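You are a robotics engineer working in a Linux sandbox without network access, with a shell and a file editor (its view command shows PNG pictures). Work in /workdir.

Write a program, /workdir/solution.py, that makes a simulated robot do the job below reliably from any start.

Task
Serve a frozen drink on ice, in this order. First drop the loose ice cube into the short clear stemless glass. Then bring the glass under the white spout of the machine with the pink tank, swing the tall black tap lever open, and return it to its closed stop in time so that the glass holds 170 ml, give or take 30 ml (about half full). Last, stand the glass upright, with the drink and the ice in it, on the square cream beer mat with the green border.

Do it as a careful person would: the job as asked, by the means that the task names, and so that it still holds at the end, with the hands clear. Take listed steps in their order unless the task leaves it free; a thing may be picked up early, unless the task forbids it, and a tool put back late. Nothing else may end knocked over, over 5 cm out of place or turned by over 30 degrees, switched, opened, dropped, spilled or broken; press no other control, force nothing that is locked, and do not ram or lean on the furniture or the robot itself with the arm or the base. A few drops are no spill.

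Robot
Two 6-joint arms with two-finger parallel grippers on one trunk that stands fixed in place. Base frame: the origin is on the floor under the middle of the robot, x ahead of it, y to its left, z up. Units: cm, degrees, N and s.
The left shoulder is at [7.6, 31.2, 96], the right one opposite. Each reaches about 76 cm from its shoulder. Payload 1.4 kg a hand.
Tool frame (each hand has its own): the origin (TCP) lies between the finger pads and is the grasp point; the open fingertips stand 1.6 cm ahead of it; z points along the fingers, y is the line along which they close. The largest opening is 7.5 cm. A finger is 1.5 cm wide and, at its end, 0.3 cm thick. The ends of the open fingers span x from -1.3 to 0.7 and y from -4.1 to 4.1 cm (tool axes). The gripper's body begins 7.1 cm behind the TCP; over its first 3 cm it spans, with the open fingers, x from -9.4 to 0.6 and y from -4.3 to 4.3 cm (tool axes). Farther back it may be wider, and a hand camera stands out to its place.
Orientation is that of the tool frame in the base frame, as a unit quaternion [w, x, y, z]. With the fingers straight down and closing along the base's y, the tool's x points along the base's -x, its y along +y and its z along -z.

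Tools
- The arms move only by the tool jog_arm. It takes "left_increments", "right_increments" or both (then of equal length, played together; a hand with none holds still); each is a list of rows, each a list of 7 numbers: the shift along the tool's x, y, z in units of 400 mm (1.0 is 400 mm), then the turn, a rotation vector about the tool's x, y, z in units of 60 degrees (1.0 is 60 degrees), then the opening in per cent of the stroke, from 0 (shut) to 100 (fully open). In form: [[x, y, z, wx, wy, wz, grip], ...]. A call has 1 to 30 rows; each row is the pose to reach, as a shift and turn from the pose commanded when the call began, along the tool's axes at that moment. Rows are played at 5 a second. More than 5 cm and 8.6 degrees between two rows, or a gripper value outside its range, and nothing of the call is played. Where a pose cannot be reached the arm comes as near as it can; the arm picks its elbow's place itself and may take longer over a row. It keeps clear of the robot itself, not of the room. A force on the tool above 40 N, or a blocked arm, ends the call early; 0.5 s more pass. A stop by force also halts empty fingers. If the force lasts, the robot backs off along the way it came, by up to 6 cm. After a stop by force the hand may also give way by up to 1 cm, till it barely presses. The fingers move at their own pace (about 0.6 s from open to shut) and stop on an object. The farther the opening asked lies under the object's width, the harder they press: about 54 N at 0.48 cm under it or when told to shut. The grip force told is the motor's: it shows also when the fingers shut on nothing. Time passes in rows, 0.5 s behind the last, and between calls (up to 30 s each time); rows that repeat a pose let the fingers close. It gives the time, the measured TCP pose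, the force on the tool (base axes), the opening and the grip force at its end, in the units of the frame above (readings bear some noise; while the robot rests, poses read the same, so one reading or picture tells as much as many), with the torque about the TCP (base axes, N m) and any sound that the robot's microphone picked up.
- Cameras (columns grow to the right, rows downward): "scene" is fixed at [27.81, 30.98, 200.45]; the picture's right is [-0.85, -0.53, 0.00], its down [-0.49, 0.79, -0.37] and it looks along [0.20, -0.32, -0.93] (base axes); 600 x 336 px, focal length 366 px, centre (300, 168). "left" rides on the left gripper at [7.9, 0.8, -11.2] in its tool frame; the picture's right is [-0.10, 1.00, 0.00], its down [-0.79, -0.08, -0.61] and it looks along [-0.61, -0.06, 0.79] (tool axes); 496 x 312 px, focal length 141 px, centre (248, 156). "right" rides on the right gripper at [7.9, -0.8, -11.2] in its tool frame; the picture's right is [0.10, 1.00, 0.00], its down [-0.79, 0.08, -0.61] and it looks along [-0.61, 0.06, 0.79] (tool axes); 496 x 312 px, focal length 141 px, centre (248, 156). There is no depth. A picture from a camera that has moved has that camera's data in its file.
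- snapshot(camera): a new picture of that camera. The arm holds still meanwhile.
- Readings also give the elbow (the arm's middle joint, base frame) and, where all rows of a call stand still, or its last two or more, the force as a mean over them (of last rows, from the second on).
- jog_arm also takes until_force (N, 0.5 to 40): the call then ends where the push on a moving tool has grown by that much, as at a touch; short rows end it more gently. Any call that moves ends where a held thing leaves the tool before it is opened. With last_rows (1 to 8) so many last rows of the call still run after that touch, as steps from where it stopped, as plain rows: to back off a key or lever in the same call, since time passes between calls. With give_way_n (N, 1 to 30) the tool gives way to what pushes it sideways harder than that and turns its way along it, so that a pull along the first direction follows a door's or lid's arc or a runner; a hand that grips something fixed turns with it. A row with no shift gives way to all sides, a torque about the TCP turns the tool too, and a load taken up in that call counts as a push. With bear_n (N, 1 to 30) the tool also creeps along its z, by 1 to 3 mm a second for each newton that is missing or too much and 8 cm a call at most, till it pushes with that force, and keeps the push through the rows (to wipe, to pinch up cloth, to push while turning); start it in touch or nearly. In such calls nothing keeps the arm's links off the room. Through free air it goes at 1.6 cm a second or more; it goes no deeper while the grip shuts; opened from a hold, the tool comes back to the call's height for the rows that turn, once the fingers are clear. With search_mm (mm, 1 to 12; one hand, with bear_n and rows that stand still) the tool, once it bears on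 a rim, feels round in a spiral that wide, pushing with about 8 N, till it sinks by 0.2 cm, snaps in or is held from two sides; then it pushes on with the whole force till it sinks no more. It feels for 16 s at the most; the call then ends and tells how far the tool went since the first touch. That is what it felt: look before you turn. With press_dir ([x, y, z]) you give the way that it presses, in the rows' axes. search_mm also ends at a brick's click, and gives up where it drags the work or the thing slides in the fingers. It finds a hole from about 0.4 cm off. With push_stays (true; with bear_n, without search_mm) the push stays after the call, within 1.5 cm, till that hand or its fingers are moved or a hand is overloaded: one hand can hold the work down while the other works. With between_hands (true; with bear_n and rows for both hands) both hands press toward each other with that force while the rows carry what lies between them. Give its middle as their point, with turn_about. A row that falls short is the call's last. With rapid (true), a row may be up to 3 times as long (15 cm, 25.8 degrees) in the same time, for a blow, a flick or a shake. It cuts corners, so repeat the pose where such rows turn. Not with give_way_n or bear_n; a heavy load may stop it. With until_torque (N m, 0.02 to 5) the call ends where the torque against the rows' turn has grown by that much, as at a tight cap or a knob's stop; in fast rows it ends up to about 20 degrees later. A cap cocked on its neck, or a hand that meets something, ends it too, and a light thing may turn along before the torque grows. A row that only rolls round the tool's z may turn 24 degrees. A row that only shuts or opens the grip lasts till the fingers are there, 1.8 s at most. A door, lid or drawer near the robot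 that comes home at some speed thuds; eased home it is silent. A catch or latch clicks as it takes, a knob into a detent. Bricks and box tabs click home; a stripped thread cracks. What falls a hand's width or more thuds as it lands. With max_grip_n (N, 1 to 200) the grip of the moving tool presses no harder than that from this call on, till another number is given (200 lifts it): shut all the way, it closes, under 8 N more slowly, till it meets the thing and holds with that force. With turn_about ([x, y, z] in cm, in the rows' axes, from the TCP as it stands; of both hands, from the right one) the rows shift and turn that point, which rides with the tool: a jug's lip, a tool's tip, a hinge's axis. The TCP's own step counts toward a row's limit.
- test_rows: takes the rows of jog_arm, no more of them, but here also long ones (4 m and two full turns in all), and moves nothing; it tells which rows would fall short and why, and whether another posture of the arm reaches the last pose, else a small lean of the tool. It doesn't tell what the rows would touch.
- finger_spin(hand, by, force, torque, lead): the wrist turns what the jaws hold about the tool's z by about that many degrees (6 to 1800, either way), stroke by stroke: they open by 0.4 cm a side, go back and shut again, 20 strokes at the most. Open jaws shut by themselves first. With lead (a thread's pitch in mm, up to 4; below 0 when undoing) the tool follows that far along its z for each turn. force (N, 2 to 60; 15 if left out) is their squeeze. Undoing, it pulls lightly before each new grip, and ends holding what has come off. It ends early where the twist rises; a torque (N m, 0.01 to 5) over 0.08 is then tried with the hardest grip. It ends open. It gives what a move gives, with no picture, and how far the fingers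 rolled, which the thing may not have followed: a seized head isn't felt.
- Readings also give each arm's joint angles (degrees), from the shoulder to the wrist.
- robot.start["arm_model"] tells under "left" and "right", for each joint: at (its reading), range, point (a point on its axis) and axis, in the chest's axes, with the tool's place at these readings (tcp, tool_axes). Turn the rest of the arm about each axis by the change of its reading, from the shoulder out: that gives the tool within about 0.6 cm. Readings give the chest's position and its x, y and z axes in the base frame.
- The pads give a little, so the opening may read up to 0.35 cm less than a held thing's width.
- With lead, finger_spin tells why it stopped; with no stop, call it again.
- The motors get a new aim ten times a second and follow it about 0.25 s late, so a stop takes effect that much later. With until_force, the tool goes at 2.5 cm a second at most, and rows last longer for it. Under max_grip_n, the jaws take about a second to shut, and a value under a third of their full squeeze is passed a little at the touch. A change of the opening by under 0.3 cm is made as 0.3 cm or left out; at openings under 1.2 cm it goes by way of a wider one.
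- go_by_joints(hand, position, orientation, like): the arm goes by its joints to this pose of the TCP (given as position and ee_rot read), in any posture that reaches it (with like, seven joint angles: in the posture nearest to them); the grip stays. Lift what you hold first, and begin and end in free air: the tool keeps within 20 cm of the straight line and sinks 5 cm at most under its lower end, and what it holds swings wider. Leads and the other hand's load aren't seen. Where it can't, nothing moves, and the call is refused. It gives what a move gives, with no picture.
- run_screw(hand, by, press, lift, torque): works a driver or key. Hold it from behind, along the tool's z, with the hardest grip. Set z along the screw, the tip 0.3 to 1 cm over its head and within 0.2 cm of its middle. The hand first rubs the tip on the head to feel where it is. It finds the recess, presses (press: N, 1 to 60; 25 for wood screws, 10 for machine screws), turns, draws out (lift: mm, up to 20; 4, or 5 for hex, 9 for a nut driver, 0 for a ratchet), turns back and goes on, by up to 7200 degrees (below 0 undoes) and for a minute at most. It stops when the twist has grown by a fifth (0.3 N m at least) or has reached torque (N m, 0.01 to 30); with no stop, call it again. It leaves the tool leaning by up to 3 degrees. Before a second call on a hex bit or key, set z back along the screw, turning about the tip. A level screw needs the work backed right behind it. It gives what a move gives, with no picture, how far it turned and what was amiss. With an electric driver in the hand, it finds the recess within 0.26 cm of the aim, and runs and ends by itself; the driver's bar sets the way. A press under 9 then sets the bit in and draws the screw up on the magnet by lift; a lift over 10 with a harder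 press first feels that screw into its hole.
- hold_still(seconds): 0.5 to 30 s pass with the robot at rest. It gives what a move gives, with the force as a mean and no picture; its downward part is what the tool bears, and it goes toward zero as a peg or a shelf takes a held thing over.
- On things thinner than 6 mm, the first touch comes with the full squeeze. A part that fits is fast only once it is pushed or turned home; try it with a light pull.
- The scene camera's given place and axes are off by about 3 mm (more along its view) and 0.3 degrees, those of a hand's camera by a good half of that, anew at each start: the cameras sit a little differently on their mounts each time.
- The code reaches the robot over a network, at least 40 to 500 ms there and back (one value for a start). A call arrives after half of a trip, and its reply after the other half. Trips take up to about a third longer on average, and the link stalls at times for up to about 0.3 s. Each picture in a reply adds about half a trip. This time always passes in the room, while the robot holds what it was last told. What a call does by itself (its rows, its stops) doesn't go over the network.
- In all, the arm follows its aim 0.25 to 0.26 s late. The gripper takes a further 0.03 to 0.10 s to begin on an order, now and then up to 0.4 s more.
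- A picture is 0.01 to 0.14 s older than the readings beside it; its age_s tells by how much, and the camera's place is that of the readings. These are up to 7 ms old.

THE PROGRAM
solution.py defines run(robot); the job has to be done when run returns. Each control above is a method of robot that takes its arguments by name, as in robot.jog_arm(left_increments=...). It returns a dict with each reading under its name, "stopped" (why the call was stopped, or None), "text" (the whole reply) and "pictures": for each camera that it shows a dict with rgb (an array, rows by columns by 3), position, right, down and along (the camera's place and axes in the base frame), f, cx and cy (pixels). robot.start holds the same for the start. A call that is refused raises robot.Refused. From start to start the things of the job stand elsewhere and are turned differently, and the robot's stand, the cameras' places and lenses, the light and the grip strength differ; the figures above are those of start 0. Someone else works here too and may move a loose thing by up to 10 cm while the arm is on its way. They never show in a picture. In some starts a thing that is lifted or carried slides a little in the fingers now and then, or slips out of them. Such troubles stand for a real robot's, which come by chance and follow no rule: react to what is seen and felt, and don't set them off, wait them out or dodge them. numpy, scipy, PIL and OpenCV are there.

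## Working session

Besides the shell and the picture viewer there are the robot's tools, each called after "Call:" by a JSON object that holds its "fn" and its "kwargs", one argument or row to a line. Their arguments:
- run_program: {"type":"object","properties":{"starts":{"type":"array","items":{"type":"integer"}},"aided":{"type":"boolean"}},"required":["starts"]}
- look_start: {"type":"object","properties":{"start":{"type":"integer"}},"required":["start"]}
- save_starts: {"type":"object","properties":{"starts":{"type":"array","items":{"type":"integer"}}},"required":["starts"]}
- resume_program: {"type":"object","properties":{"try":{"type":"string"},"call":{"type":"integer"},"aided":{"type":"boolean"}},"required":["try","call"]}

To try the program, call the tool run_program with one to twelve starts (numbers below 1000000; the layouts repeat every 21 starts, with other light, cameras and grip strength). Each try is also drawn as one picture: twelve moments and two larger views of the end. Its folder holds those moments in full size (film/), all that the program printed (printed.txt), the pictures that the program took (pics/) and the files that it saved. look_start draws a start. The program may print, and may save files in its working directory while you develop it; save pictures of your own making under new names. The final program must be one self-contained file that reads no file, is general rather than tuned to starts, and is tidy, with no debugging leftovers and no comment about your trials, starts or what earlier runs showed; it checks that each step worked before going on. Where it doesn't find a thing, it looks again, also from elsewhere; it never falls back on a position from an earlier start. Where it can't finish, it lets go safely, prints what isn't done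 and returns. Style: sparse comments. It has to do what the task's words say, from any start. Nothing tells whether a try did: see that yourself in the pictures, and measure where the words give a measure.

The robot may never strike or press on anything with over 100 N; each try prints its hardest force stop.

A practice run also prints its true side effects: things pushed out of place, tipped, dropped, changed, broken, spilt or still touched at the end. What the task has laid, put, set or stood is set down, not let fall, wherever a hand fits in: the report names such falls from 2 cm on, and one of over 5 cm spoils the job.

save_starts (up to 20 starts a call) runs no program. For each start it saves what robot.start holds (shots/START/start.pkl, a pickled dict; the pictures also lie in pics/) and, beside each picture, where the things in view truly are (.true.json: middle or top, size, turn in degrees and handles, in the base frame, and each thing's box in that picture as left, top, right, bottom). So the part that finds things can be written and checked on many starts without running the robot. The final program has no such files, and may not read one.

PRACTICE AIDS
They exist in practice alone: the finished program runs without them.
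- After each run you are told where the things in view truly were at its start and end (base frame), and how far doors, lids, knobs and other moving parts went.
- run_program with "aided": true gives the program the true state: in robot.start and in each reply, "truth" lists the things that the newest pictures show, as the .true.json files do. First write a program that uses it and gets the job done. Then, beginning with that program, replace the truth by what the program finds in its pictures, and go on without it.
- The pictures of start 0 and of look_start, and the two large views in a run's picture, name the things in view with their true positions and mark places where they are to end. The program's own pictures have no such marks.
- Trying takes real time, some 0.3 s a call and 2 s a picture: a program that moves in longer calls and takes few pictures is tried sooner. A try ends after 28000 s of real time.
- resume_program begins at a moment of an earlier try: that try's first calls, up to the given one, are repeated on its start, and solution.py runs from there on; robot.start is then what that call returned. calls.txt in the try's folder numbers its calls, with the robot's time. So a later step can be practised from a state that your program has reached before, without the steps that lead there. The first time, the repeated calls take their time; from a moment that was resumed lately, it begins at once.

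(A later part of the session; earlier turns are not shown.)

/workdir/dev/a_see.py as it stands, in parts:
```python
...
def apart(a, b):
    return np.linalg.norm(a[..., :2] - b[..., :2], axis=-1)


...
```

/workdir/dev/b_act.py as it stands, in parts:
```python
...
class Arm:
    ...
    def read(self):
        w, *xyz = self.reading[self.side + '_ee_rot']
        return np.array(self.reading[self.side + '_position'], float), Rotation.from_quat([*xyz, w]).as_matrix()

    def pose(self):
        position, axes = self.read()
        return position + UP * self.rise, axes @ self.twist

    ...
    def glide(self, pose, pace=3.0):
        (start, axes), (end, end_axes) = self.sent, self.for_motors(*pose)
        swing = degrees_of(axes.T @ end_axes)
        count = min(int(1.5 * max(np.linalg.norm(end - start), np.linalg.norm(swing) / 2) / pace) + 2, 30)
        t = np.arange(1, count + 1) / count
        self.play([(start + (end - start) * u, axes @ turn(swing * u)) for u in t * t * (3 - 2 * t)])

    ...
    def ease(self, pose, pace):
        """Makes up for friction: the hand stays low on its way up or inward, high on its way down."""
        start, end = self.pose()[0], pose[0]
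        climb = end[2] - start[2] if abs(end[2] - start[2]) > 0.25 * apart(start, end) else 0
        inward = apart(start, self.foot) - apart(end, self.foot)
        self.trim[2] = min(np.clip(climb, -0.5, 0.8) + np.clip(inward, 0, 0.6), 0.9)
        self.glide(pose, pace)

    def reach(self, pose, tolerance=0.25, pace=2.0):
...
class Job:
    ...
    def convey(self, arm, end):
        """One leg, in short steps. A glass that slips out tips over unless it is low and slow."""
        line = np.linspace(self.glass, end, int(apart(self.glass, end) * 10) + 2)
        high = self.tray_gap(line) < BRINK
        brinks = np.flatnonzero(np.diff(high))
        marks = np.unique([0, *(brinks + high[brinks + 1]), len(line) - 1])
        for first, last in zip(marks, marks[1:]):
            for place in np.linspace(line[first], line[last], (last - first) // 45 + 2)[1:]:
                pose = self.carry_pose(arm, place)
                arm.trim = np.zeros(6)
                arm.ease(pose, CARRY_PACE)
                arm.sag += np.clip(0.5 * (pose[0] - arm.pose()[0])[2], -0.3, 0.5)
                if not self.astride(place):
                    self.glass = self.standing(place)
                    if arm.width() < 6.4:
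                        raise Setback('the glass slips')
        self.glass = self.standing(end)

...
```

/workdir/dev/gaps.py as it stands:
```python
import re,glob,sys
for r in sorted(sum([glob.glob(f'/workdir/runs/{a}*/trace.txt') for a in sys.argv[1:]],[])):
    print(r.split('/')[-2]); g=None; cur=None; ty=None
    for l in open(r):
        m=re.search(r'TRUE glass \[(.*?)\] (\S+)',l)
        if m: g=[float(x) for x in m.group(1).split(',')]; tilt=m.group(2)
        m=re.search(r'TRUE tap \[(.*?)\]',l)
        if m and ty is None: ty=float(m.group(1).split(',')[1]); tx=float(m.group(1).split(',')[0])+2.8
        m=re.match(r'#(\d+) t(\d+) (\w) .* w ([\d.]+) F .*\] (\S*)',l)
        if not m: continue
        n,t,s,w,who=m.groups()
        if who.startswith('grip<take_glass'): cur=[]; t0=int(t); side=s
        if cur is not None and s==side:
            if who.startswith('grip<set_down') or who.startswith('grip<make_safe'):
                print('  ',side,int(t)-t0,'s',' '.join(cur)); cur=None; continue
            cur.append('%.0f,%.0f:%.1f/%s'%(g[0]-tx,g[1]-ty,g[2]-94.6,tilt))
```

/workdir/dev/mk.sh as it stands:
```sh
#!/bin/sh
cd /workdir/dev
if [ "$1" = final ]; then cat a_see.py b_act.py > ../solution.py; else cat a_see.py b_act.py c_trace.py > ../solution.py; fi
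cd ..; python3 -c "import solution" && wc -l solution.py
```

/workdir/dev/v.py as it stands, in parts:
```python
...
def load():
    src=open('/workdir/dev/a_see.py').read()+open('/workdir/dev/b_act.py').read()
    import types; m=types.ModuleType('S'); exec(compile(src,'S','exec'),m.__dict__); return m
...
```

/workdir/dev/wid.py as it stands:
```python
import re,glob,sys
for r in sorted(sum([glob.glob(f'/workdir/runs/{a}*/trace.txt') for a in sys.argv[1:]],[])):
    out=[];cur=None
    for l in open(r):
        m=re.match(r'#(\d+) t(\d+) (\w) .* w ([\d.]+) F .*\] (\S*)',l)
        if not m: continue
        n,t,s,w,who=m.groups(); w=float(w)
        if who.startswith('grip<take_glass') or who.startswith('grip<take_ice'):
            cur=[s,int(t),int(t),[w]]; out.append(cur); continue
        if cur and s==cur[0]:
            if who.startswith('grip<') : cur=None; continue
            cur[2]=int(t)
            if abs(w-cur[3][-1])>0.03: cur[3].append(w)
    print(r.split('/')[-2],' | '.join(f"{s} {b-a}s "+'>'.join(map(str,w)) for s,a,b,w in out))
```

```bash
cd /workdir && python3 dev/gaps.py 045; python3 dev/wid.py 045; grep -h -B5 -A1 "STOPPED" runs/045_start13[045]/trace.txt | grep -v "cube\|STOPPED" | cut -c1-150
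```

```text
045_start122
   r 25 s -4,18:0.0/0 -4,18:0.8/2 -4,16:1.2/1 -4,13:4.1/2 -4,9:4.5/1 -4,5:4.6/1 -4,0:4.4/1 -0,0:4.5/0 -0,0:3.0/0 -0,0:3.0/1
   r 37 s -0,0:3.0/0 -0,0:4.0/0 -3,0:4.6/0 -3,4:4.5/1 -4,8:4.5/1 -4,13:4.4/2 -4,15:1.6/2 -5,19:1.5/2 -6,22:1.4/2 -8,25:1.3/2 -9,29:1.4/2 -10,32:1.2/2 -10,32:0.3/3 -10,33:0.2/1
045_start130
   r 39 s -7,35:0.0/0 -7,35:1.8/1 -7,31:0.6/2 -6,27:1.1/1 -5,23:1.5/0 -4,19:1.8/0 -4,15:2.0/0 -4,13:4.6/0 -4,10:4.9/0 -4,7:5.2/0 -4,3:4.9/0 -4,-0:5.0/0 -0,0:5.3/1 -0,0:3.4/1 -0,0:3.0/0
   r 9 s -0,0:3.0/0 -0,0:4.7/1 -3,0:4.3/1 -3,3:3.0/0
   r 5 s -3,3:3.0/0 -3,2:3.0/0
   r 25 s -3,3:3.0/0 -3,3:4.3/1 -3,6:4.7/1 -3,9:4.5/1 -3,13:4.3/1 -3,15:1.1/1 -5,17:0.8/1 -8,19:0.9/1 -8,19:0.1/1 -8,19:0.0/1
   l 26 s -8,19:0.0/0 -8,19:1.5/1 -6,22:1.6/0 -3,25:1.4/0 -0,28:1.5/0 2,31:1.4/0 5,34:1.4/0 8,37:1.3/0 8,37:0.2/0 8,37:0.2/0
045_start132
   r 35 s -8,32:0.0/0 -8,32:0.7/2 -7,28:1.1/2 -6,24:1.3/1 -5,20:1.4/1 -4,15:1.5/1 -4,13:4.2/1 -4,9:4.6/1 -4,5:4.6/1 -3,0:4.7/1 -0,0:4.8/0 -0,0:3.0/0 -0,0:3.0/0
   r 35 s -0,0:3.0/0 0,0:4.3/0 -3,0:4.6/0 -3,4:4.6/0 -4,8:4.4/0 -3,13:4.7/1 -3,15:1.6/1 -4,18:1.3/0 -6,22:1.3/0 -8,26:1.4/1 -9,29:1.5/1 -9,29:0.0/1 -9,29:0.0/1
   l 22 s -9,29:0.0/0 -8,29:1.3/1 -5,32:1.8/0 -2,34:1.6/0 2,37:1.6/0 6,39:1.3/0 6,39:0.2/0 6,39:0.2/0
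045_start133
   r 31 s -8,25:0.0/0 -8,25:0.7/2 -7,22:1.1/1 -5,19:1.3/1 -4,15:1.2/1 -4,13:4.5/1 -4,9:4.7/0 -4,4:4.6/1 -4,-0:5.0/1 -0,0:5.0/2 -0,0:3.3/2 -0,0:3.1/2
   r 33 s -0,0:3.0/0 -0,0:4.2/1 -3,-0:4.7/1 -3,4:4.9/1 -4,8:4.4/0 -4,13:4.3/1 -4,15:1.5/1 -5,18:0.8/1 -7,21:0.9/1 -9,24:0.8/1 -9,24:0.4/1 -9,24:0.0/0
   l 26 s -9,24:0.0/0 -9,24:1.4/1 -6,28:1.8/1 -4,31:1.6/0 -1,35:1.6/0 2,38:1.7/0 5,42:1.5/1 5,42:1.6/0 6,42:0.2/0 6,42:0.2/0
045_start134
   r 29 s -4,23:0.0/0 -4,23:0.7/2 -4,19:1.1/2 -4,15:1.4/1 -4,13:4.2/2 -4,9:4.6/1 -4,4:4.7/1 -4,-0:4.7/1 -0,0:4.7/0 -0,0:3.0/0 -0,0:3.0/1
   r 33 s -0,0:3.0/0 -0,0:4.4/1 -3,0:4.5/1 -3,4:4.8/1 -3,8:4.5/0 -4,13:4.4/0 -4,15:1.3/0 -5,18:0.4/13 -6,21:0.8/13 -8,24:1.0/14 -8,24:0.4/15 -8,24:0.4/15
   l 14 s -6,26:0.0/0 -6,26:1.4/1 -6,30:1.3/1 -5,34:1.6/0 -5,35:0.0/0
   l 13 s -5,35:0.0/0 -5,35:1.3/0 -4,38:0.0/0 -4,38:0.0/0 -4,38:0.0/0
   l 17 s -4,38:0.0/0 -4,38:1.2/0 -4,40:1.5/0 -3,44:1.5/0 -3,47:1.3/0 -3,47:0.4/1 -3,47:0.2/1
045_start135
   r 8 s -6,19:0.0/0 -6,19:0.0/0 -6,19:0.1/2 -6,19:0.1/2
   r 30 s -6,20:0.0/0 -6,20:0.5/2 -6,20:1.5/1 -5,18:1.0/1 -4,16:1.0/1 -4,14:4.0/1 -4,10:4.6/1 -4,7:4.6/1 -4,4:4.5/1 -4,0:4.5/1 -0,1:4.7/0 -0,1:3.0/0 -0,1:3.0/1
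   r 8 s -0,1:3.0/0 -0,1:4.5/0 -2,0:3.0/0
   r 38 s -2,0:3.0/0 -2,0:4.2/1 -3,0:4.3/1 -3,4:4.1/1 -3,8:4.6/0 -3,13:4.5/0 -3,15:1.5/0 -3,19:1.3/0 -4,22:1.4/0 -4,26:1.2/0 -4,30:1.1/0 -4,33:1.1/0 -4,33:0.2/0 -4,34:0.2/0
045_start122 l 12s 2.38>2.34 | r 23s 6.8 | r 36s 6.84
045_start130 l 13s 2.35 | r 37s 6.94 | r 7s 6.94>6.91>5.45 | r 3s 6.96>5.21 | r 23s 6.82>6.79 | l 24s 7.06
045_start132 l 10s 2.38 | r 34s 7.05 | r 33s 7.13 | l 21s 6.96>6.93
045_start133 l 11s 2.38 | r 29s 6.99>6.78 | r 31s 6.93 | l 24s 6.97>6.93
045_start134 l 11s 2.37 | r 28s 6.85 | r 31s 6.85>6.62 | l 12s 7.07>4.22 | l 11s 7.15>5.71>2.19>0.02 | l 15s 7.1
045_start135 l 16s 2.36 | r 7s 7.02>6.58 | r 29s 6.97 | r 6s 6.97>5.29 | r 0s 6.78 | r 1s 7.48 | r 37s 6.94
      TRUE glass [59.2, -19.0, 98.9] 1 None
#157 t246 r [ 58.8 -18.8 102.5] [11.8 22.5  0. ] trim [0.  0.  0.6 0.  0.  0. ] w 6.91 F [5.4, 1.4, -3.0] ease<convey<carry<move_aside<serve
      TRUE glass [59.1, -16.3, 97.6] 0 None
#158 t249 r [ 59.3 -15.  105.4] [15.7 16.3 -0.1] trim [0. 0. 0. 0. 0. 0.] w 5.45 F [-1.0, -0.7, -2.1] ease<convey<carry<move_aside<serve
--
      TRUE glass [59.1, -16.1, 97.6] 0 None
#188 t290 r [ 58.3 -16.  100.4] [15. 21.  0.] trim [-0.2  0.  -0.8 -0.1  1.4  0.2] w 6.96 F [1.8, 0.4, 1.5] grip<take_glass<move_aside<serve
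      TRUE glass [59.2, -16.5, 97.6] 0 None
#189 t293 r [ 59.2 -15.8 104.8] [15.  17.4  0.1] trim [0. 0. 0. 0. 0. 0.] w 5.21 F [-4.5, -0.7, -1.4] ease<reach<carry<move_aside<serve
--
      TRUE glass [57.0, 9.8, 96.2] 0 None
#222 t349 l [57.   9.8 99.7] [-21.7  26.1   0.2] trim [0.  0.  0.6 0.  0.  0. ] w 7.07 F [5.5, -2.5, -2.7] ease<convey<carry<serve
      TRUE glass [57.0, 10.8, 94.6] 0 None
#223 t352 l [ 58.4  12.2 103. ] [-18.9  20.2   0.1] trim [0. 0. 0. 0. 0. 0.] w 4.22 F [-3.4, 1.6, -0.6] ease<convey<carry<serve
--
      TRUE glass [57.1, 10.9, 95.9] 0 None
#247 t388 l [56.8 10.8 99.1] [-20.6  26.6   0. ] trim [0.  0.  0.8 0.  0.  0. ] w 7.15 F [-3.6, 1.4, -5.9] ease<reach<carry<serve
      TRUE glass [58.0, 13.9, 94.6] 0 None
#248 t391 l [ 58.5  14.4 102. ] [-16.5  21.2  -0. ] trim [0. 0. 0. 0. 0. 0.] w 5.71 F [-1.3, 1.1, -1.1] ease<convey<carry<serve
--
      TRUE glass [56.1, 0.2, 94.6] 0 None
#65 t121 r [56.4  0.4 97.3] [30.9 20.8 -0. ] trim [ 0.  -0.  -0.8 -0.1  0.3 -0.3] w 7.02 F [-2.1, -1.3, 0.8] grip<take_glass<bring_to_spout
      TRUE glass [56.0, 0.2, 94.6] 0 None
#66 t124 r [56.5  0.5 98.8] [31.1 22.   0.1] trim [0. 0. 0. 0. 0. 0.] w 6.58 F [1.9, 0.9, 0.4] ease<reach<carry<bring_to_spout
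--
      TRUE glass [61.9, -18.3, 99.1] 0 None
#182 t317 r [ 61.5 -18.5 102.3] [11.5 22.1 -0. ] trim [0.  0.  0.8 0.  0.  0. ] w 6.96 F [1.2, -0.1, -3.5] ease<reach<carry<serve
      TRUE glass [60.1, -18.7, 97.6] 0 None
#183 t320 r [ 59.8 -18.9 105.8] [11.4 16.1 -0. ] trim [0. 0. 0. 0. 0. 0.] w 5.29 F [-1.9, -1.5, -2.4] ease<convey<carry<serve
```

```bash
cd /workdir && for s in 134 133; do awk '/grip<take_glass<move_aside<serve/{f=1} f&&/^#|TRUE glass/{print} /grip<set_down/{if(f)exit}' runs/045_start$s/trace.txt | cut -c1-135 | sed 's/ None//; s/<convey<carry<move_aside<serve//; s/TRUE glass/G/'; done
```

```text
#185 t274 r [ 61.3 -23.8 101. ] [ 6.5 20.7 -0. ] trim [ 0.1 -0.1 -0.8  0.   0.3  0.1] w 6.85 F [-0.9, 0.7, 0.8] grip<take_glass<move_as
      G [61.7, -23.7, 99.0] 1
#186 t276 r [ 61.5 -23.8 102.7] [ 6.6 22.5 -0.1] trim [0.  0.  0.9 0.  0.  0. ] w 6.85 F [0.1, -0.3, -3.5] ease<reach<carry<move_aside<
      G [58.9, -24.0, 99.1] 1
#187 t279 r [ 58.6 -24.  102.7] [ 6.6 22.3 -0.1] trim [0.  0.  0.6 0.  0.  0. ] w 6.85 F [6.3, 0.9, -2.3] ease<convey<carry<move_aside<
      G [58.6, -20.1, 99.4] 1
#188 t282 r [ 58.3 -20.  102.9] [10.7 21.4  0.1] trim [0. 0. 0. 0. 0. 0.] w 6.85 F [-3.1, -1.6, -3.6] ease<convey<carry<move_aside<serv
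      G [58.6, -15.6, 99.1] 0
#189 t285 r [ 58.3 -15.5 102.7] [15.4 21.6  0.2] trim [0. 0. 0. 0. 0. 0.] w 6.85 F [-2.2, -0.9, -4.1] ease<convey<carry<move_aside<serv
      G [58.5, -11.3, 99.0] 0
#190 t289 r [ 58.2 -11.2 102.6] [19.7 21.5  0.2] trim [0. 0. 0. 0. 0. 0.] w 6.85 F [-3.6, -1.5, -3.6] ease<convey<carry<move_aside<serv
      G [58.5, -9.2, 95.9] 0
#191 t292 r [58.2 -9.  99.6] [21.9 21.6  0. ] trim [ 0.   0.  -0.5  0.   0.   0. ] w 6.85 F [-0.2, -0.5, -0.6] ease<convey<carry<move_a
      G [57.4, -5.8, 95.0] 13
#192 t295 r [56.6 -6.  99.2] [25.4 22.4 -0. ] trim [0.  0.  0.5 0.  0.  0. ] w 6.62 F [2.9, 1.3, -4.0] ease<convey<carry<move_aside<ser
      G [55.5, -2.9, 95.4] 13
#193 t298 r [54.8 -3.  99.6] [29.  22.4  0.1] trim [0.  0.  0.5 0.  0.  0. ] w 6.62 F [4.8, 1.3, -4.2] ease<convey<carry<move_aside<ser
      G [53.7, 0.2, 95.6] 14
#194 t300 r [53.   0.  99.8] [32.4 22.2 -0. ] trim [0.  0.  0.3 0.  0.  0. ] w 6.62 F [4.3, 1.5, -3.1] ease<convey<carry<move_aside<ser
      G [53.7, 0.3, 95.0] 15
#195 t302 r [52.9  0.  99.1] [32.5 20.6 -0.1] trim [0. 0. 0. 0. 0. 0.] w 6.62 F [1.4, -0.2, -0.3] set_down<move_aside<serve
      G [53.8, 0.4, 95.0] 15
#196 t305 r [52.9  0.1 99. ] [32.6 19.6  0.1] trim [0. 0. 0. 0. 0. 0.] w 6.62 F [2.1, 1.6, 2.3] set_down<move_aside<serve
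      G [55.4, 1.6, 94.6] 0
#197 t307 r [52.8  0.1 98.8] [32.5 19.9  0.1] trim [0. 0. 0. 0. 0. 0.] w 7.5 F [0.7, -0.8, 1.6] grip<set_down<move_aside<serve
#164 t260 r [ 61.9 -24.4 100.7] [ 5.8 20.6 -0. ] trim [ 0.  -0.1 -0.7 -0.1  0.6 -0.1] w 6.93 F [-0.2, -0.4, 1.4] grip<take_glass<move_a
      G [61.8, -24.0, 98.8] 1
#165 t263 r [ 62.  -24.5 102.2] [ 5.7 22.5  0. ] trim [0.  0.  0.9 0.  0.  0. ] w 6.93 F [0.9, 0.9, -4.9] ease<reach<carry<move_aside<s
      G [58.9, -24.3, 99.3] 1
#166 t265 r [ 59.1 -24.7 102.5] [ 5.8 22.4  0.1] trim [0.  0.  0.6 0.  0.  0. ] w 6.93 F [5.3, 1.5, -1.8] ease<convey<carry<move_aside<
      G [58.6, -20.3, 99.5] 1
#167 t268 r [ 58.7 -20.6 102.7] [10.2 21.4 -0. ] trim [0. 0. 0. 0. 0. 0.] w 6.93 F [-1.8, -1.8, -2.1] ease<convey<carry<move_aside<serv
      G [58.4, -15.8, 99.0] 0
#168 t272 r [ 58.5 -16.2 102.2] [14.8 21.6 -0. ] trim [0. 0. 0. 0. 0. 0.] w 6.93 F [-5.6, -2.1, -4.5] ease<convey<carry<move_aside<serv
      G [58.4, -11.4, 98.9] 1
#169 t275 r [ 58.6 -11.8 102.2] [19.  21.5  0.1] trim [0. 0. 0. 0. 0. 0.] w 6.93 F [-5.0, -2.8, -3.3] ease<convey<carry<move_aside<serv
      G [58.5, -9.2, 96.1] 1
#170 t278 r [58.7 -9.7 99.4] [20.9 21.7 -0. ] trim [ 0.   0.  -0.5  0.   0.   0. ] w 6.93 F [-2.0, -2.5, -2.5] ease<convey<carry<move_a
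      G [56.8, -6.0, 95.4] 1
#171 t281 r [57.  -6.5 98.8] [24.7 22.4  0.1] trim [0.  0.  0.3 0.  0.  0. ] w 6.93 F [2.4, 1.8, -3.5] ease<convey<carry<move_aside<ser
      G [55.0, -2.7, 95.5] 1
#172 t284 r [55.3 -3.2 98.9] [28.6 22.3  0.2] trim [0.  0.  0.2 0.  0.  0. ] w 6.93 F [5.3, 2.9, -2.6] ease<convey<carry<move_aside<ser
      G [53.1, 0.4, 95.4] 1
#173 t286 r [53.5 -0.2 98.8] [32.3 22.2  0.1] trim [0.  0.  0.1 0.  0.  0. ] w 6.93 F [1.2, 0.5, -4.3] ease<convey<carry<move_aside<ser
      G [53.2, 0.5, 95.0] 1
#174 t288 r [53.4 -0.1 98.4] [32.3 20.7  0.1] trim [0. 0. 0. 0. 0. 0.] w 6.93 F [4.3, 0.6, 0.1] set_down<move_aside<serve
      G [53.1, 0.5, 94.6] 0
#175 t291 r [53.4 -0.2 97.8] [32.2 20.1 -0. ] trim [0. 0. 0. 0. 0. 0.] w 6.92 F [-1.6, -0.6, 0.4] set_down<move_aside<serve
#176 t293 r [53.4 -0.2 97.8] [32.2 20.1 -0. ] trim [0. 0. 0. 0. 0. 0.] w 7.5 F [-1.0, -0.8, 1.1] grip<set_down<move_aside<serve
```

```bash
cd /workdir && python3 - <<'EOF'
p='dev/b_act.py'
s=open(p).read()
def sub(old,new):
    global s
    assert s.count(old)==1,(s.count(old),old)
    s=s.replace(old,new)
sub('''        climb = end[2] - start[2] if abs(end[2] - start[2]) > 0.25 * apart(start, end) else 0
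        inward = apart(start, self.foot) - apart(end, self.foot)
        self.trim[2] = min(np.clip(climb, -0.5, 0.8) + np.clip(inward, 0, 0.6), 0.9)
        self.glide(pose, pace)
''','''        climb, inward = end[2] - start[2], apart(start, self.foot) - apart(end, self.foot)
        steep = abs(climb) > 0.25 * apart(start, end)
        self.trim[2] = np.clip(climb, -0.5, 0.9) if steep else np.clip(2 * inward, 0, 0.6)
        self.glide(pose, pace)
''')
sub('''                arm.sag += np.clip(0.5 * (pose[0] - arm.pose()[0])[2], -0.3, 0.5)
''','''                if high[first] == high[last]:
                    arm.sag += np.clip(0.5 * (pose[0] - arm.pose()[0])[2], -0.3, 0.5)
''')
open(p,'w').write(s)
EOF
sh dev/mk.sh
```

```text
1280 solution.py
```

Call:
{"fn": "run_program", "kwargs": {
  "starts": [136,137,138,139,140,141],
  "aided": true
}}

```text
start 136: the program ran to its end; ended at 546 s after 341 calls; force stops 0; side effects: juice glass is still touched; picture: runs/046_start136/film.png
truly, at the start (base frame, cm): ice cube middle [50.0, 19.0, 91.2], turned 53.0 degrees; juice glass middle [52.8, 7.8, 94.6], turned -113.0 degrees; beer mat middle [69.0, 25.8, 90.1], turned -60.0 degrees; wine valve stopper middle [49.6, 43.0, 91.5], turned 90.0 degrees; wine valve stopper middle [59.6, 43.0, 91.5], turned 90.0 degrees; finished riesling bottle middle [55.0, 55.0, 105.1], turned -90.0 degrees; frozen drink machine chill switch middle [66.3, -26.5, 109.4], turned to -20.0 degrees (shut -20.0, open 20.0); cup cabinet top drawer middle [63.5, -55.0, 69.2], slid to 0.0 (shut 0.0, open 38.0); lid middle [55.0, 55.0, 119.5], turned -90.0 degrees; mixer cabinet left door middle [48.9, 38.7, 47.0], turned to 0.0 degrees (shut 0.0, open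 100.0); frozen drink tap middle [59.2, -19.0, 126.5], turned to -0.0 degrees (shut 0.0, open 35.0)
truly, at the end (base frame, cm): juice glass middle [35.9, 32.8, 107.1], turned -82.0 degrees; beer mat middle [67.4, 25.9, 90.1], turned -60.0 degrees; wine valve stopper middle [49.6, 43.0, 91.5], turned 90.0 degrees; finished riesling bottle middle [55.0, 55.0, 105.1], turned -90.0 degrees; frozen drink machine chill switch middle [66.3, -26.5, 109.4], turned to -20.0 degrees (shut -20.0, open 20.0); frozen drink tap middle [59.2, -19.0, 126.5], turned to -0.0 degrees (shut 0.0, open 35.0); lid middle [55.0, 55.0, 119.5], turned -90.0 degrees; wine valve stopper middle [59.6, 43.0, 91.5], turned 90.0 degrees; wine dispenser red wine button middle [67.3, -45.5, 113.8], slid to -0.0 (shut 0.0, open 0.3); wine dispenser size dial middle [66.2, -62.0, 118.5], turned to 60.0 degrees (shut 0.0, open 120.0); glass froster frost button middle [75.6, 51.0, 115.2], slid to -0.0 (shut 0.0, open 0.3)
truly, parts that move: frozen drink machine chill switch turns from -20 (shut) to 20 (open) degrees: -20 at the start, -20 to -20 on the way, -20 at the end; cup cabinet top drawer slides from 0 (shut) to 380 (open) mm: 0 at the start, 0 to 0 on the way, 0 at the end; mixer cabinet left door turns from 0 (shut) to 100 (open) degrees: 0 at the start, 0 to 0 on the way, 0 at the end; frozen drink tap turns from 0 (shut) to 35 (open) degrees: -0 at the start, -0 to 31.1 on the way, -0 at the end; glass froster frost button slides from 0 (shut) to 3 (open) mm: -0 at the start, -0 to -0 on the way, -0 at the end; frozen drink machine stir switch turns from -20 (shut) to 20 (open) degrees: -20 at the start, -20 to -20 on the way, -20 at the end; wine dispenser red wine button slides from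 0 (shut) to 3 (open) mm: -0 at the start, -0 to -0 on the way, -0 at the end; wine dispenser size dial turns from 0 (shut) to 120 (open) degrees: 60 at the start, 60 to 60 on the way, 60 at the end
Setback: the glass is not where it was
Setback: the glass is not to be seen
Setback: the glass is not to be seen
Setback: the glass is not to be seen
Setback: the glass is not to be seen
Setback: the glass is not to be seen
Not done: stand the glass on the mat

start 137: the program ran to its end; ended at 410 s after 208 calls; force stops 0; side effects: none; picture: runs/046_start137/film.png
truly, at the start (base frame, cm): ice cube middle [52.1, 19.2, 91.2], turned 132.0 degrees; juice glass middle [53.7, -5.8, 94.6], turned -101.0 degrees; beer mat middle [60.8, 13.9, 90.1], turned 79.0 degrees; wine valve stopper middle [50.9, 38.0, 91.5], turned 90.0 degrees; wine valve stopper middle [60.9, 38.0, 91.5], turned 90.0 degrees; finished riesling bottle middle [55.0, 50.0, 105.1], turned -90.0 degrees; frozen drink machine chill switch middle [66.3, -31.5, 109.4], turned to -20.0 degrees (shut -20.0, open 20.0); frozen drink machine stir switch middle [66.3, -16.5, 109.4], turned to -20.0 degrees (shut -20.0, open 20.0); lid middle [55.0, 50.0, 119.5], turned -90.0 degrees; mixer cabinet left door middle [48.9, 33.7, 47.0], turned to 0.0 degrees (shut 0.0, open 100.0); tongs middle [55.5, 70.3, 91.5], turned 100.0 degrees; cup cabinet top drawer middle [63.5, -60.0, 69.2], slid to 0.0 (shut 0.0, open 38.0); frozen drink tap middle [59.2, -24.0, 126.5], turned to -0.0 degrees (shut 0.0, open 35.0)
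truly, at the end (base frame, cm): juice glass middle [60.8, 13.6, 94.8], turned -103.0 degrees; beer mat middle [60.9, 13.9, 90.1], turned 79.0 degrees; lid middle [55.0, 50.0, 119.5], turned -90.0 degrees; finished riesling bottle middle [55.0, 50.0, 105.1], turned -90.0 degrees; frozen drink tap middle [59.2, -24.0, 126.5], turned to -0.0 degrees (shut 0.0, open 35.0); frozen drink machine chill switch middle [66.3, -31.5, 109.4], turned to -20.0 degrees (shut -20.0, open 20.0); wine valve stopper middle [60.9, 38.0, 91.5], turned 90.0 degrees; frozen drink machine stir switch middle [66.3, -16.5, 109.4], turned to -20.0 degrees (shut -20.0, open 20.0); wine dispenser red wine button middle [67.3, -50.5, 113.8], slid to -0.0 (shut 0.0, open 0.3); glass froster frost button middle [76.9, 46.0, 115.2], slid to -0.0 (shut 0.0, open 0.3)
truly, parts that move: frozen drink machine chill switch turns from -20 (shut) to 20 (open) degrees: -20 at the start, -20 to -20 on the way, -20 at the end; frozen drink machine stir switch turns from -20 (shut) to 20 (open) degrees: -20 at the start, -20 to -20 on the way, -20 at the end; mixer cabinet left door turns from 0 (shut) to 100 (open) degrees: 0 at the start, 0 to 0 on the way, 0 at the end; cup cabinet top drawer slides from 0 (shut) to 380 (open) mm: 0 at the start, 0 to 0 on the way, 0 at the end; frozen drink tap turns from 0 (shut) to 35 (open) degrees: -0 at the start, -0 to 33.9 on the way, -0 at the end; glass froster frost button slides from 0 (shut) to 3 (open) mm: -0 at the start, -0 to -0 on the way, -0 at the end; wine dispenser red wine button slides from 0 (shut) to 3 (open) mm: -0 at the start, -0 to -0 on the way, -0 at the end; soda carbonator head slides from 0 (shut) to 40 (open) mm: 1.2 at the start, 1.2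 to 1.2 on the way, 1.2 at the end
Setback: the left arm stopped in row 12 (left hand): the held thing left the tool; the commanded pose is now t
Served about 171 ml on ice.

start 138: the program ran to its end; ended at 428 s after 237 calls; force stops 0; side effects: none; picture: runs/046_start138/film.png
truly, at the start (base frame, cm): ice cube middle [49.6, 24.8, 91.2], turned 88.0 degrees; juice glass middle [57.0, 0.9, 94.6], turned -176.0 degrees; beer mat middle [58.6, 15.6, 90.1], turned 82.0 degrees; wine valve stopper middle [58.2, 38.0, 91.5], turned 90.0 degrees; finished riesling bottle middle [55.0, 50.0, 105.1], turned -90.0 degrees; frozen drink machine chill switch middle [66.3, -31.5, 109.4], turned to -20.0 degrees (shut -20.0, open 20.0); frozen drink machine stir switch middle [66.3, -16.5, 109.4], turned to -20.0 degrees (shut -20.0, open 20.0); lid middle [55.0, 50.0, 119.5], turned -90.0 degrees; tongs middle [55.5, 70.3, 91.5], turned 100.0 degrees; mixer cabinet left door middle [48.9, 33.7, 47.0], turned to 0.0 degrees (shut 0.0, open 100.0); cup cabinet top drawer middle [63.5, -60.0, 69.2], slid to 0.0 (shut 0.0, open 38.0); frozen drink tap middle [59.2, -24.0, 126.5], turned to -0.0 degrees (shut 0.0, open 35.0)
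truly, at the end (base frame, cm): juice glass middle [58.9, 15.2, 94.8], turned -157.0 degrees; beer mat middle [58.7, 15.6, 90.1], turned 82.0 degrees; wine valve stopper middle [48.2, 38.0, 91.5], turned 90.0 degrees; finished riesling bottle middle [55.0, 50.0, 105.1], turned -90.0 degrees; lid middle [55.0, 50.0, 119.5], turned -90.0 degrees; wine valve stopper middle [58.2, 38.0, 91.5], turned 90.0 degrees; frozen drink tap middle [59.2, -24.0, 126.5], turned to -0.0 degrees (shut 0.0, open 35.0); frozen drink machine chill switch middle [66.3, -31.5, 109.4], turned to -20.0 degrees (shut -20.0, open 20.0); frozen drink machine stir switch middle [66.3, -16.5, 109.4], turned to -20.0 degrees (shut -20.0, open 20.0); wine dispenser red wine button middle [67.3, -50.5, 113.8], slid to -0.0 (shut 0.0, open 0.3); glass froster frost button middle [74.2, 46.0, 115.2], slid to -0.0 (shut 0.0, open 0.3)
truly, parts that move: frozen drink machine chill switch turns from -20 (shut) to 20 (open) degrees: -20 at the start, -20 to -20 on the way, -20 at the end; frozen drink machine stir switch turns from -20 (shut) to 20 (open) degrees: -20 at the start, -20 to -20 on the way, -20 at the end; mixer cabinet left door turns from 0 (shut) to 100 (open) degrees: 0 at the start, 0 to 0 on the way, 0 at the end; cup cabinet top drawer slides from 0 (shut) to 380 (open) mm: 0 at the start, 0 to 0 on the way, 0 at the end; frozen drink tap turns from 0 (shut) to 35 (open) degrees: -0 at the start, -0 to 35 on the way, -0 at the end; glass froster frost button slides from 0 (shut) to 3 (open) mm: -0 at the start, -0 to -0 on the way, -0 at the end; wine dispenser red wine button slides from 0 (shut) to 3 (open) mm: -0 at the start, -0 to -0 on the way, -0 at the end; soda carbonator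 head slides from 0 (shut) to 40 (open) mm: 1.2 at the start, 1.2 to 1.2 on the way, 1.2 at the end
Setback: the right arm stopped in row 7 (right hand): the held thing left the tool; the commanded pose is now 
Setback: the right arm stopped in row 7 (right hand): the held thing left the tool; the commanded pose is now 
Served about 177 ml on ice.

start 139: the program ran to its end; ended at 366 s after 197 calls; force stops 0; side effects: none; picture: runs/046_start139/film.png
truly, at the start (base frame, cm): ice cube middle [52.5, 9.6, 91.2], turned -13.0 degrees; juice glass middle [54.3, -7.3, 94.6], turned -160.0 degrees; beer mat middle [63.9, 11.8, 90.1], turned 12.0 degrees; wine valve stopper middle [53.5, 38.0, 91.5], turned 90.0 degrees; wine valve stopper middle [63.5, 38.0, 91.5], turned 90.0 degrees; finished riesling bottle middle [60.0, 50.0, 105.1], turned -90.0 degrees; frozen drink machine chill switch middle [71.3, -31.5, 109.4], turned to -20.0 degrees (shut -20.0, open 20.0); frozen drink machine stir switch middle [71.3, -16.5, 109.4], turned to -20.0 degrees (shut -20.0, open 20.0); lid middle [60.0, 50.0, 119.5], turned -90.0 degrees; mixer cabinet left door middle [53.9, 33.7, 47.0], turned to 0.0 degrees (shut 0.0, open 100.0); tongs middle [60.5, 70.3, 91.5], turned 100.0 degrees
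truly, at the end (base frame, cm): juice glass middle [64.2, 11.6, 94.8], turned -143.0 degrees; beer mat middle [63.9, 11.8, 90.1], turned 12.0 degrees; wine valve stopper middle [53.5, 38.0, 91.5], turned 90.0 degrees; lid middle [60.0, 50.0, 119.5], turned -90.0 degrees; finished riesling bottle middle [60.0, 50.0, 105.1], turned -90.0 degrees; frozen drink tap middle [64.2, -24.0, 126.5], turned to -0.0 degrees (shut 0.0, open 35.0); wine valve stopper middle [63.5, 38.0, 91.5], turned 90.0 degrees; frozen drink machine chill switch middle [71.3, -31.5, 109.4], turned to -20.0 degrees (shut -20.0, open 20.0); frozen drink machine stir switch middle [71.3, -16.5, 109.4], turned to -20.0 degrees (shut -20.0, open 20.0); wine dispenser red wine button middle [72.3, -50.5, 113.8], slid to -0.0 (shut 0.0, open 0.3); glass froster frost button middle [79.5, 46.0, 115.2], slid to -0.0 (shut 0.0, open 0.3)
truly, parts that move: frozen drink machine chill switch turns from -20 (shut) to 20 (open) degrees: -20 at the start, -20 to -20 on the way, -20 at the end; frozen drink machine stir switch turns from -20 (shut) to 20 (open) degrees: -20 at the start, -20 to -20 on the way, -20 at the end; mixer cabinet left door turns from 0 (shut) to 100 (open) degrees: 0 at the start, 0 to 0 on the way, 0 at the end; frozen drink tap turns from 0 (shut) to 35 (open) degrees: -0 at the start, -0 to 33.5 on the way, -0 at the end; wine dispenser red wine button slides from 0 (shut) to 3 (open) mm: -0 at the start, -0 to -0 on the way, -0 at the end; soda carbonator head slides from 0 (shut) to 40 (open) mm: 1.2 at the start, 1.2 to 1.2 on the way, 1.2 at the end; glass froster frost button slides from 0 (shut) to 3 (open) mm: -0 at the start, -0 to -0 on the way, -0 at the end; wine dispenser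 size dial turns from 0 (shut) to 120 (open) degrees: 60 at the start, 60 to 60 on the way, 60 at the end
Served about 160 ml on ice.

start 140: the program ran to its end; ended at 357 s after 185 calls; force stops 0; side effects: none; picture: runs/046_start140/film.png
truly, at the start (base frame, cm): ice cube middle [51.4, 24.2, 91.2], turned 56.0 degrees; juice glass middle [55.8, -8.1, 94.6], turned 169.0 degrees; beer mat middle [54.1, 8.6, 90.1], turned 58.0 degrees; wine valve stopper middle [49.5, 33.0, 91.5], turned 90.0 degrees; wine valve stopper middle [59.5, 33.0, 91.5], turned 90.0 degrees; finished riesling bottle middle [55.0, 45.0, 105.1], turned -90.0 degrees; tongs middle [55.5, 65.3, 91.5], turned 100.0 degrees; frozen drink tap middle [59.2, -29.0, 126.5], turned to -0.0 degrees (shut 0.0, open 35.0); mixer cabinet left door middle [48.9, 28.7, 47.0], turned to 0.0 degrees (shut 0.0, open 100.0)
truly, at the end (base frame, cm): juice glass middle [54.1, 8.5, 94.8], turned -172.0 degrees; beer mat middle [53.9, 8.8, 90.1], turned 58.0 degrees; wine valve stopper middle [49.5, 33.0, 91.5], turned 90.0 degrees; finished riesling bottle middle [55.0, 45.0, 105.1], turned -90.0 degrees; frozen drink tap middle [59.2, -29.0, 126.5], turned to -0.0 degrees (shut 0.0, open 35.0); wine valve stopper middle [59.5, 33.0, 91.5], turned 90.0 degrees; glass froster frost button middle [75.5, 41.0, 115.2], slid to -0.0 (shut 0.0, open 0.3)
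truly, parts that move: frozen drink tap turns from 0 (shut) to 35 (open) degrees: -0 at the start, -0 to 35 on the way, -0 at the end; mixer cabinet left door turns from 0 (shut) to 100 (open) degrees: 0 at the start, 0 to 0 on the way, 0 at the end; glass froster frost button slides from 0 (shut) to 3 (open) mm: -0 at the start, -0 to -0 on the way, -0 at the end; frozen drink machine chill switch turns from -20 (shut) to 20 (open) degrees: -20 at the start, -20 to -20 on the way, -20 at the end; frozen drink machine stir switch turns from -20 (shut) to 20 (open) degrees: -20 at the start, -20 to -20 on the way, -20 at the end; soda carbonator head slides from 0 (shut) to 40 (open) mm: 1.2 at the start, 1.2 to 1.2 on the way, 1.2 at the end; wine dispenser red wine button slides from 0 (shut) to 3 (open) mm: -0 at the start, -0 to -0 on the way, -0 at the end; soda carbonator gas button slides from 0 (shut) to 3 (open) mm: -0 at the start, -0 to -0 on the way, -0 at the end
Setback: the right arm stopped in row 8 (right hand): the held thing left the tool; the commanded pose is now 
Served about 168 ml on ice.

start 141: the program ran to its end; ended at 344 s after 202 calls; force stops 0; side effects: none; picture: runs/046_start141/film.png
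truly, at the start (base frame, cm): ice cube middle [58.2, 25.0, 91.2], turned -3.0 degrees; juice glass middle [60.0, -9.7, 94.6], turned 125.0 degrees; beer mat middle [63.5, 8.8, 90.1], turned 113.0 degrees; wine valve stopper middle [55.3, 33.0, 91.5], turned 90.0 degrees; wine valve stopper middle [65.3, 33.0, 91.5], turned 90.0 degrees; finished riesling bottle middle [60.0, 45.0, 105.1], turned -90.0 degrees; frozen drink machine chill switch middle [71.3, -36.5, 109.4], turned to -20.0 degrees (shut -20.0, open 20.0); frozen drink machine stir switch middle [71.3, -21.5, 109.4], turned to -20.0 degrees (shut -20.0, open 20.0); lid middle [60.0, 45.0, 119.5], turned -90.0 degrees; tongs middle [60.5, 65.3, 91.5], turned 100.0 degrees; mixer cabinet left door middle [53.9, 28.7, 47.0], turned to 0.0 degrees (shut 0.0, open 100.0)
truly, at the end (base frame, cm): juice glass middle [63.7, 8.6, 94.8], turned 144.0 degrees; beer mat middle [63.4, 8.9, 90.1], turned 113.0 degrees; wine valve stopper middle [55.3, 33.0, 91.5], turned 90.0 degrees; lid middle [60.0, 45.0, 119.5], turned -90.0 degrees; finished riesling bottle middle [60.0, 45.0, 105.1], turned -90.0 degrees; frozen drink tap middle [64.2, -29.0, 126.5], turned to -0.0 degrees (shut 0.0, open 35.0); wine valve stopper middle [65.3, 33.0, 91.5], turned 90.0 degrees; frozen drink machine chill switch middle [71.3, -36.5, 109.4], turned to -20.0 degrees (shut -20.0, open 20.0); frozen drink machine stir switch middle [71.3, -21.5, 109.4], turned to -20.0 degrees (shut -20.0, open 20.0); wine dispenser red wine button middle [72.3, -55.5, 113.8], slid to -0.0 (shut 0.0, open 0.3); tongs middle [60.5, 65.3, 91.5], turned 100.0 degrees
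truly, parts that move: frozen drink machine chill switch turns from -20 (shut) to 20 (open) degrees: -20 at the start, -20 to -20 on the way, -20 at the end; frozen drink machine stir switch turns from -20 (shut) to 20 (open) degrees: -20 at the start, -20 to -20 on the way, -20 at the end; mixer cabinet left door turns from 0 (shut) to 100 (open) degrees: 0 at the start, 0 to 0 on the way, 0 at the end; frozen drink tap turns from 0 (shut) to 35 (open) degrees: -0 at the start, -0 to 34.5 on the way, -0 at the end; wine dispenser red wine button slides from 0 (shut) to 3 (open) mm: -0 at the start, -0 to -0 on the way, -0 at the end; soda carbonator head slides from 0 (shut) to 40 (open) mm: 1.2 at the start, 1.2 to 1.2 on the way, 1.2 at the end; wine dispenser size dial turns from 0 (shut) to 120 (open) degrees: 60 at the start, 60 to 60 on the way, 60 at the end; glass froster frost button slides from 0 (shut) to 3 (open) mm: -0 at the start, -0 to -0 on the way, -0 at the end
Served about 174 ml on ice.
```

```bash
cd /workdir && python3 dev/gaps.py 046 | cut -c1-260; python3 dev/wid.py 046;  awk '/sight_glass<serve/{f=1} f&&/^#|TRUE glass|refine|find_dr|look/{print} /PRINT/{if(f)exit}' runs/046_start136/trace.txt | cut -c1-125 | sed 's/ None//; s/<convey<carry<serve//; s/TRUE glass/G/' | head -60
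```

```text
046_start136
   r 33 s -9,27:0.0/0 -9,27:0.7/1 -8,23:1.1/1 -6,19:1.2/0 -4,15:1.5/0 -4,13:4.1/0 -4,10:4.6/0 -4,6:4.5/0 -4,3:4.6/0 -4,-0:4.7/0 -1,0:4.8/2 -0,0:3.1/1 -0,0:3.0/1
   r 30 s -0,0:3.0/0 -0,0:4.3/1 -3,-0:4.4/1 -3,4:4.4/0 -3,8:4.5/0 -3,13:4.4/0 -3,15:1.4/0 -6,17:1.1/1 -9,19:1.0/2 -9,19:0.0/1 -9,19:0.0/0
   l 31 s -9,19:0.0/0 -8,19:1.3/0 -6,22:1.4/0 -4,26:1.5/0 -2,30:1.7/1 0,33:1.6/1 3,37:1.7/1 5,41:1.5/1 7,44:1.6/1 8,44:0.2/0 8,44:0.2/0
046_start137
   r 30 s -8,18:0.0/0 -8,18:1.2/1 -7,16:1.5/0 -4,15:1.4/0 -4,13:4.1/1 -4,8:4.5/1 -4,4:4.4/1 -4,-0:4.7/1 -1,-0:4.4/1 -0,-0:3.0/1 -0,-0:3.0/0
   r 35 s -0,-0:3.0/0 -0,-0:4.3/1 -3,-1:4.6/0 -3,3:4.7/0 -3,8:4.4/0 -3,12:4.6/1 -3,14:1.5/1 -5,18:1.1/1 -7,21:1.1/1 -9,24:1.1/1 -9,24:0.2/1 -9,24:0.0/0
   l 12 s -9,24:0.0/0 -9,24:1.1/2 -7,27:1.6/1 -6,30:0.0/0
   l 19 s -6,30:0.0/0 -6,30:1.3/0 -5,32:1.6/1 -3,35:1.7/1 -2,37:1.6/1 -2,38:1.1/0 -1,38:0.2/1 -1,38:0.2/0
046_start138
   r 8 s -5,25:0.0/0 -5,24:0.0/0 -5,25:0.0/1 -5,25:0.0/1
   r 9 s -5,24:0.0/0 -5,24:0.6/1 -4,23:0.0/0 -4,23:0.0/0 -4,23:0.0/0
   r 31 s -4,23:0.0/0 -4,23:0.6/2 -4,23:1.4/1 -4,19:1.2/2 -4,15:1.4/2 -4,13:4.2/2 -4,9:4.4/2 -4,4:4.7/2 -4,-0:4.7/2 -0,0:4.7/1 -0,0:3.1/1 -0,0:3.0/1
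   r 33 s -0,0:3.0/0 0,0:4.3/0 -3,-0:4.5/0 -3,4:4.8/1 -4,8:4.3/0 -3,13:4.4/1 -3,15:1.5/1 -5,18:1.0/0 -7,21:1.1/1 -9,24:0.9/1 -9,24:0.0/1 -9,24:0.0/1
   l 22 s -9,24:0.0/0 -9,24:1.7/1 -7,28:1.3/1 -6,32:1.3/1 -4,35:1.4/1 -3,39:1.5/1 -3,39:0.3/1 -3,39:0.2/0
046_start139
   r 33 s -13,17:0.0/0 -13,17:1.1/2 -10,16:1.4/1 -7,16:1.5/0 -4,15:1.5/0 -4,13:3.5/2 -4,9:3.7/2 -4,4:4.2/2 -4,-0:4.4/1 -0,0:5.1/1 -0,0:4.9/0 -0,0:3.0/1 -0,0:3.0/0
   r 35 s -0,0:3.0/0 0,0:4.7/1 -3,-0:4.0/0 -3,4:4.5/1 -3,8:4.7/2 -3,13:4.5/1 -3,15:1.5/1 -5,18:0.7/0 -7,20:0.9/0 -8,23:1.0/0 -9,23:1.4/1 -9,23:0.2/3 -9,23:0.0/1
   l 22 s -9,23:0.0/0 -9,23:1.3/0 -7,26:1.0/0 -6,29:1.0/0 -4,32:1.1/0 -3,35:1.9/1 -3,35:1.6/2 -3,36:0.4/2 -3,36:0.2/1
046_start140
   r 29 s -6,21:0.0/0 -6,21:1.0/1 -5,18:1.4/0 -4,15:1.4/0 -4,13:4.1/1 -3,9:4.6/1 -4,5:4.6/1 -4,0:4.6/1 -0,0:4.5/1 0,0:3.1/1 0,0:3.0/1
   r 35 s 0,0:3.0/0 0,0:4.3/1 -3,0:4.6/0 -3,4:4.7/0 -4,9:4.4/0 -3,13:4.4/0 -3,15:1.4/0 -4,19:1.3/0 -5,22:1.2/0 -6,26:1.0/0 -6,30:1.1/0 -7,32:0.2/0
   l 15 s -7,32:0.2/0 -7,32:1.6/1 -7,34:2.0/0 -8,37:1.7/1 -8,38:0.4/1 -8,38:0.2/0
046_start141
   r 27 s -7,19:0.0/0 -7,19:0.7/4 -6,17:1.3/3 -4,15:1.7/2 -4,13:3.7/4 -4,9:4.1/3 -4,4:4.4/3 -4,0:4.2/3 -0,0:4.9/2 -0,0:3.1/2 -0,0:3.0/1
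   r 32 s -0,0:3.0/0 -0,0:4.6/1 -3,0:4.2/1 -3,4:4.2/1 -3,8:4.6/0 -3,13:4.7/0 -3,15:1.6/0 -5,18:1.1/1 -6,21:1.1/1 -8,24:1.1/1 -8,24:0.2/0 -8,24:0.0/0
   l 22 s -8,24:0.0/0 -8,24:1.4/1 -7,27:1.0/1 -6,30:1.1/1 -4,34:1.2/1 -3,37:1.4/0 -3,38:1.4/0 -3,38:0.2/1 -3,38:0.2/0
046_start136 l 11s 2.38 | r 31s 6.8 | r 0s 6.7 | r 2s 7.49 | r 28s 7.0 | l 30s 7.36
046_start137 l 15s 2.35 | r 29s 7.1 | r 33s 7.13 | l 0s 6.75 | l 2s 7.51 | l 11s 6.89>3.65 | l 17s 7.18
046_start138 l 12s 2.37 | r 6s 6.83>6.08 | r 0s 6.76 | r 2s 7.46 | r 7s 7.01>6.07>6.04 | r 0s 6.67 | r 2s 7.47 | r 30s 7.1 | r 32s 6.89 | l 21s 7.16
046_start139 l 13s 2.36 | r 31s 7.02 | r 34s 7.2 | l 20s 7.18
046_start140 l 15s 2.37 | r 28s 7.15 | r 34s 7.17>5.1 | l 13s 6.93
046_start141 l 14s 2.36 | r 0s 6.76 | r 2s 7.46 | r 26s 6.94 | r 30s 6.88 | l 20s 6.86
#177 t294 l [ 43.9   5.7 107.9] [-32.4  40.5  -0. ] trim [0. 0. 0. 0. 0. 0.] w 7.46 F [-1.4, 2.0, -0.6] travel<come_to<sight_
      look l twist [0.1 4.7 1.4] rise -1.29 sight_glass<serve
      find_drink 0.83 [52.25 -0.23 90.68] | 0.75 [51.85 -0.37 90.88] (0.1s)
#180 t297 l [ 50.8   1.  102.7] [-33.   37.6   0.2] trim [0. 0. 0. 0. 0. 0.] w 7.46 F [-5.9, 4.2, -2.7] travel<come_to<hover<
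      look l twist [-0.   4.7  1.5] rise -1.52 hover<take_glass<serve
      refine 0.80 [52.3  -0.39 90.45]
#183 t301 l [52.4 -0.3 99.6] [-33.1  25.7   0.2] trim [ 0.   0.  -0.5  0.   0.   0. ] w 7.46 F [2.4, -1.3, 2.9] ease<reach<ta
#184 t302 l [52.3 -0.4 99.7] [-33.3  25.3   0.2] trim [-0.1 -0.1  0.1 -0.5 -0.4 -0.2] w 7.46 F [1.6, 0.2, -2.0] settle<reach<
#185 t303 l [ 52.2  -0.3 100.1] [-33.3  25.    0.1] trim [-0.1 -0.   0.6 -0.7 -0.5 -0.1] w 7.46 F [0.5, -0.6, -1.8] settle<re
      G [53.4, -0.1, 94.6] 0
#186 t305 l [52.3 -0.3 98.5] [-33.3  23.5   0.1] trim [-0.1 -0.  -0.5 -0.7 -0.5 -0.1] w 7.46 F [-0.2, -0.8, 2.7] ease<reach<t
#187 t306 l [52.2 -0.4 97.9] [-33.4  24.3  -0.3] trim [-0.1 -0.  -0.9 -0.1  0.6 -0.1] w 7.46 F [-3.2, 2.7, -0.2] settle<reach
#188 t308 l [52.2 -0.4 98. ] [-33.4  24.2  -0.3] trim [-0.1 -0.  -0.9 -0.1  0.6 -0.1] w 7.36 F [-2.6, 1.7, 0.4] grip<take_gla
      G [53.5, -0.1, 95.9] 0
#189 t311 l [52.5 -0.4 99.5] [-33.2  26.2  -0.2] trim [0.  0.  0.9 0.  0.  0. ] w 7.36 F [-0.3, 1.4, -7.8] ease<reach<carry<s
      G [55.6, 3.3, 96.0] 0
#190 t314 l [54.6  3.2 99.6] [-29.   25.8   0.1] trim [0.  0.  0.2 0.  0.  0. ] w 7.36 F [0.3, -1.1, -2.5] ease<convey<carry<
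      G [57.7, 7.0, 96.1] 0
#191 t317 l [56.7  7.  99.5] [-24.4  25.8   0.1] trim [0. 0. 0. 0. 0. 0.] w 7.36 F [-4.5, 1.9, -4.1] ease
      G [60.1, 10.7, 96.3] 1
#192 t320 l [59.1 10.8 99.7] [-20.2  25.2   0.1] trim [0. 0. 0. 0. 0. 0.] w 7.36 F [-5.7, 0.7, -4.5] ease
      G [62.3, 14.3, 96.2] 1
#193 t324 l [61.3 14.4 99.6] [-16.   25.4   0.1] trim [0. 0. 0. 0. 0. 0.] w 7.36 F [-5.8, 0.5, -4.2] ease
      G [64.8, 18.0, 96.3] 1
#194 t327 l [63.7 18.  99.6] [-11.7  25.1   0.2] trim [0. 0. 0. 0. 0. 0.] w 7.36 F [-4.5, 0.3, -4.2] ease
      G [67.1, 21.6, 96.1] 1
#195 t330 l [66.  21.8 99.4] [-7.9 25.4  0.2] trim [0. 0. 0. 0. 0. 0.] w 7.36 F [-7.8, 0.8, -5.3] ease
      G [69.4, 25.2, 96.2] 1
#196 t333 l [68.4 25.4 99.5] [-4.4 25.4  0.1] trim [0. 0. 0. 0. 0. 0.] w 7.36 F [-6.4, 0.7, -3.9] ease
      G [69.6, 25.4, 94.8] 0
#197 t335 l [68.5 25.6 98.1] [-4.1 25.   0.1] trim [0. 0. 0. 0. 0. 0.] w 7.36 F [2.1, 0.3, -0.2] set_down<serve
      G [69.7, 25.4, 94.8] 0
#198 t338 l [68.6 25.5 98. ] [-4.2 24.1  0.2] trim [0. 0. 0. 0. 0. 0.] w 7.36 F [2.0, -0.3, 1.5] set_down<serve
#199 t339 l [68.6 25.5 98. ] [-4.2 24.1  0.2] trim [0. 0. 0. 0. 0. 0.] w 7.36 F [3.0, 0.0, 1.9] grip<set_down<serve
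      G [68.7, 25.5, 94.8] 0
#200 t341 l [67.8 25.5 98.2] [-4.4 28.4  0.1] trim [0. 0. 0. 0. 0. 0.] w 7.36 F [-0.2, 0.3, -4.7] set_down<serve
      G [62.6, 25.9, 95.4] 2
#201 t343 l [61.9 25.9 98.8] [-4.5 30.6  0.2] trim [0. 0. 0. 0. 0. 0.] w 7.36 F [7.5, -0.9, -2.2] set_down<serve
      G [57.6, 26.3, 103.2] 15
#202 t344 l [ 57.7  26.3 106. ] [-4.3 43.4  0.1] trim [0. 0. 0. 0. 0. 0.] w 7.36 F [-4.7, -0.2, -6.6] travel<come_to<sight_gl
      look l twist [0.4 4.4 1.1] rise -1.52 sight_glass<serve
      find_drink 0.48 [68.64 28.06 90.91] | 0.38 [71.52 29.   90.45] (0.1s)
```

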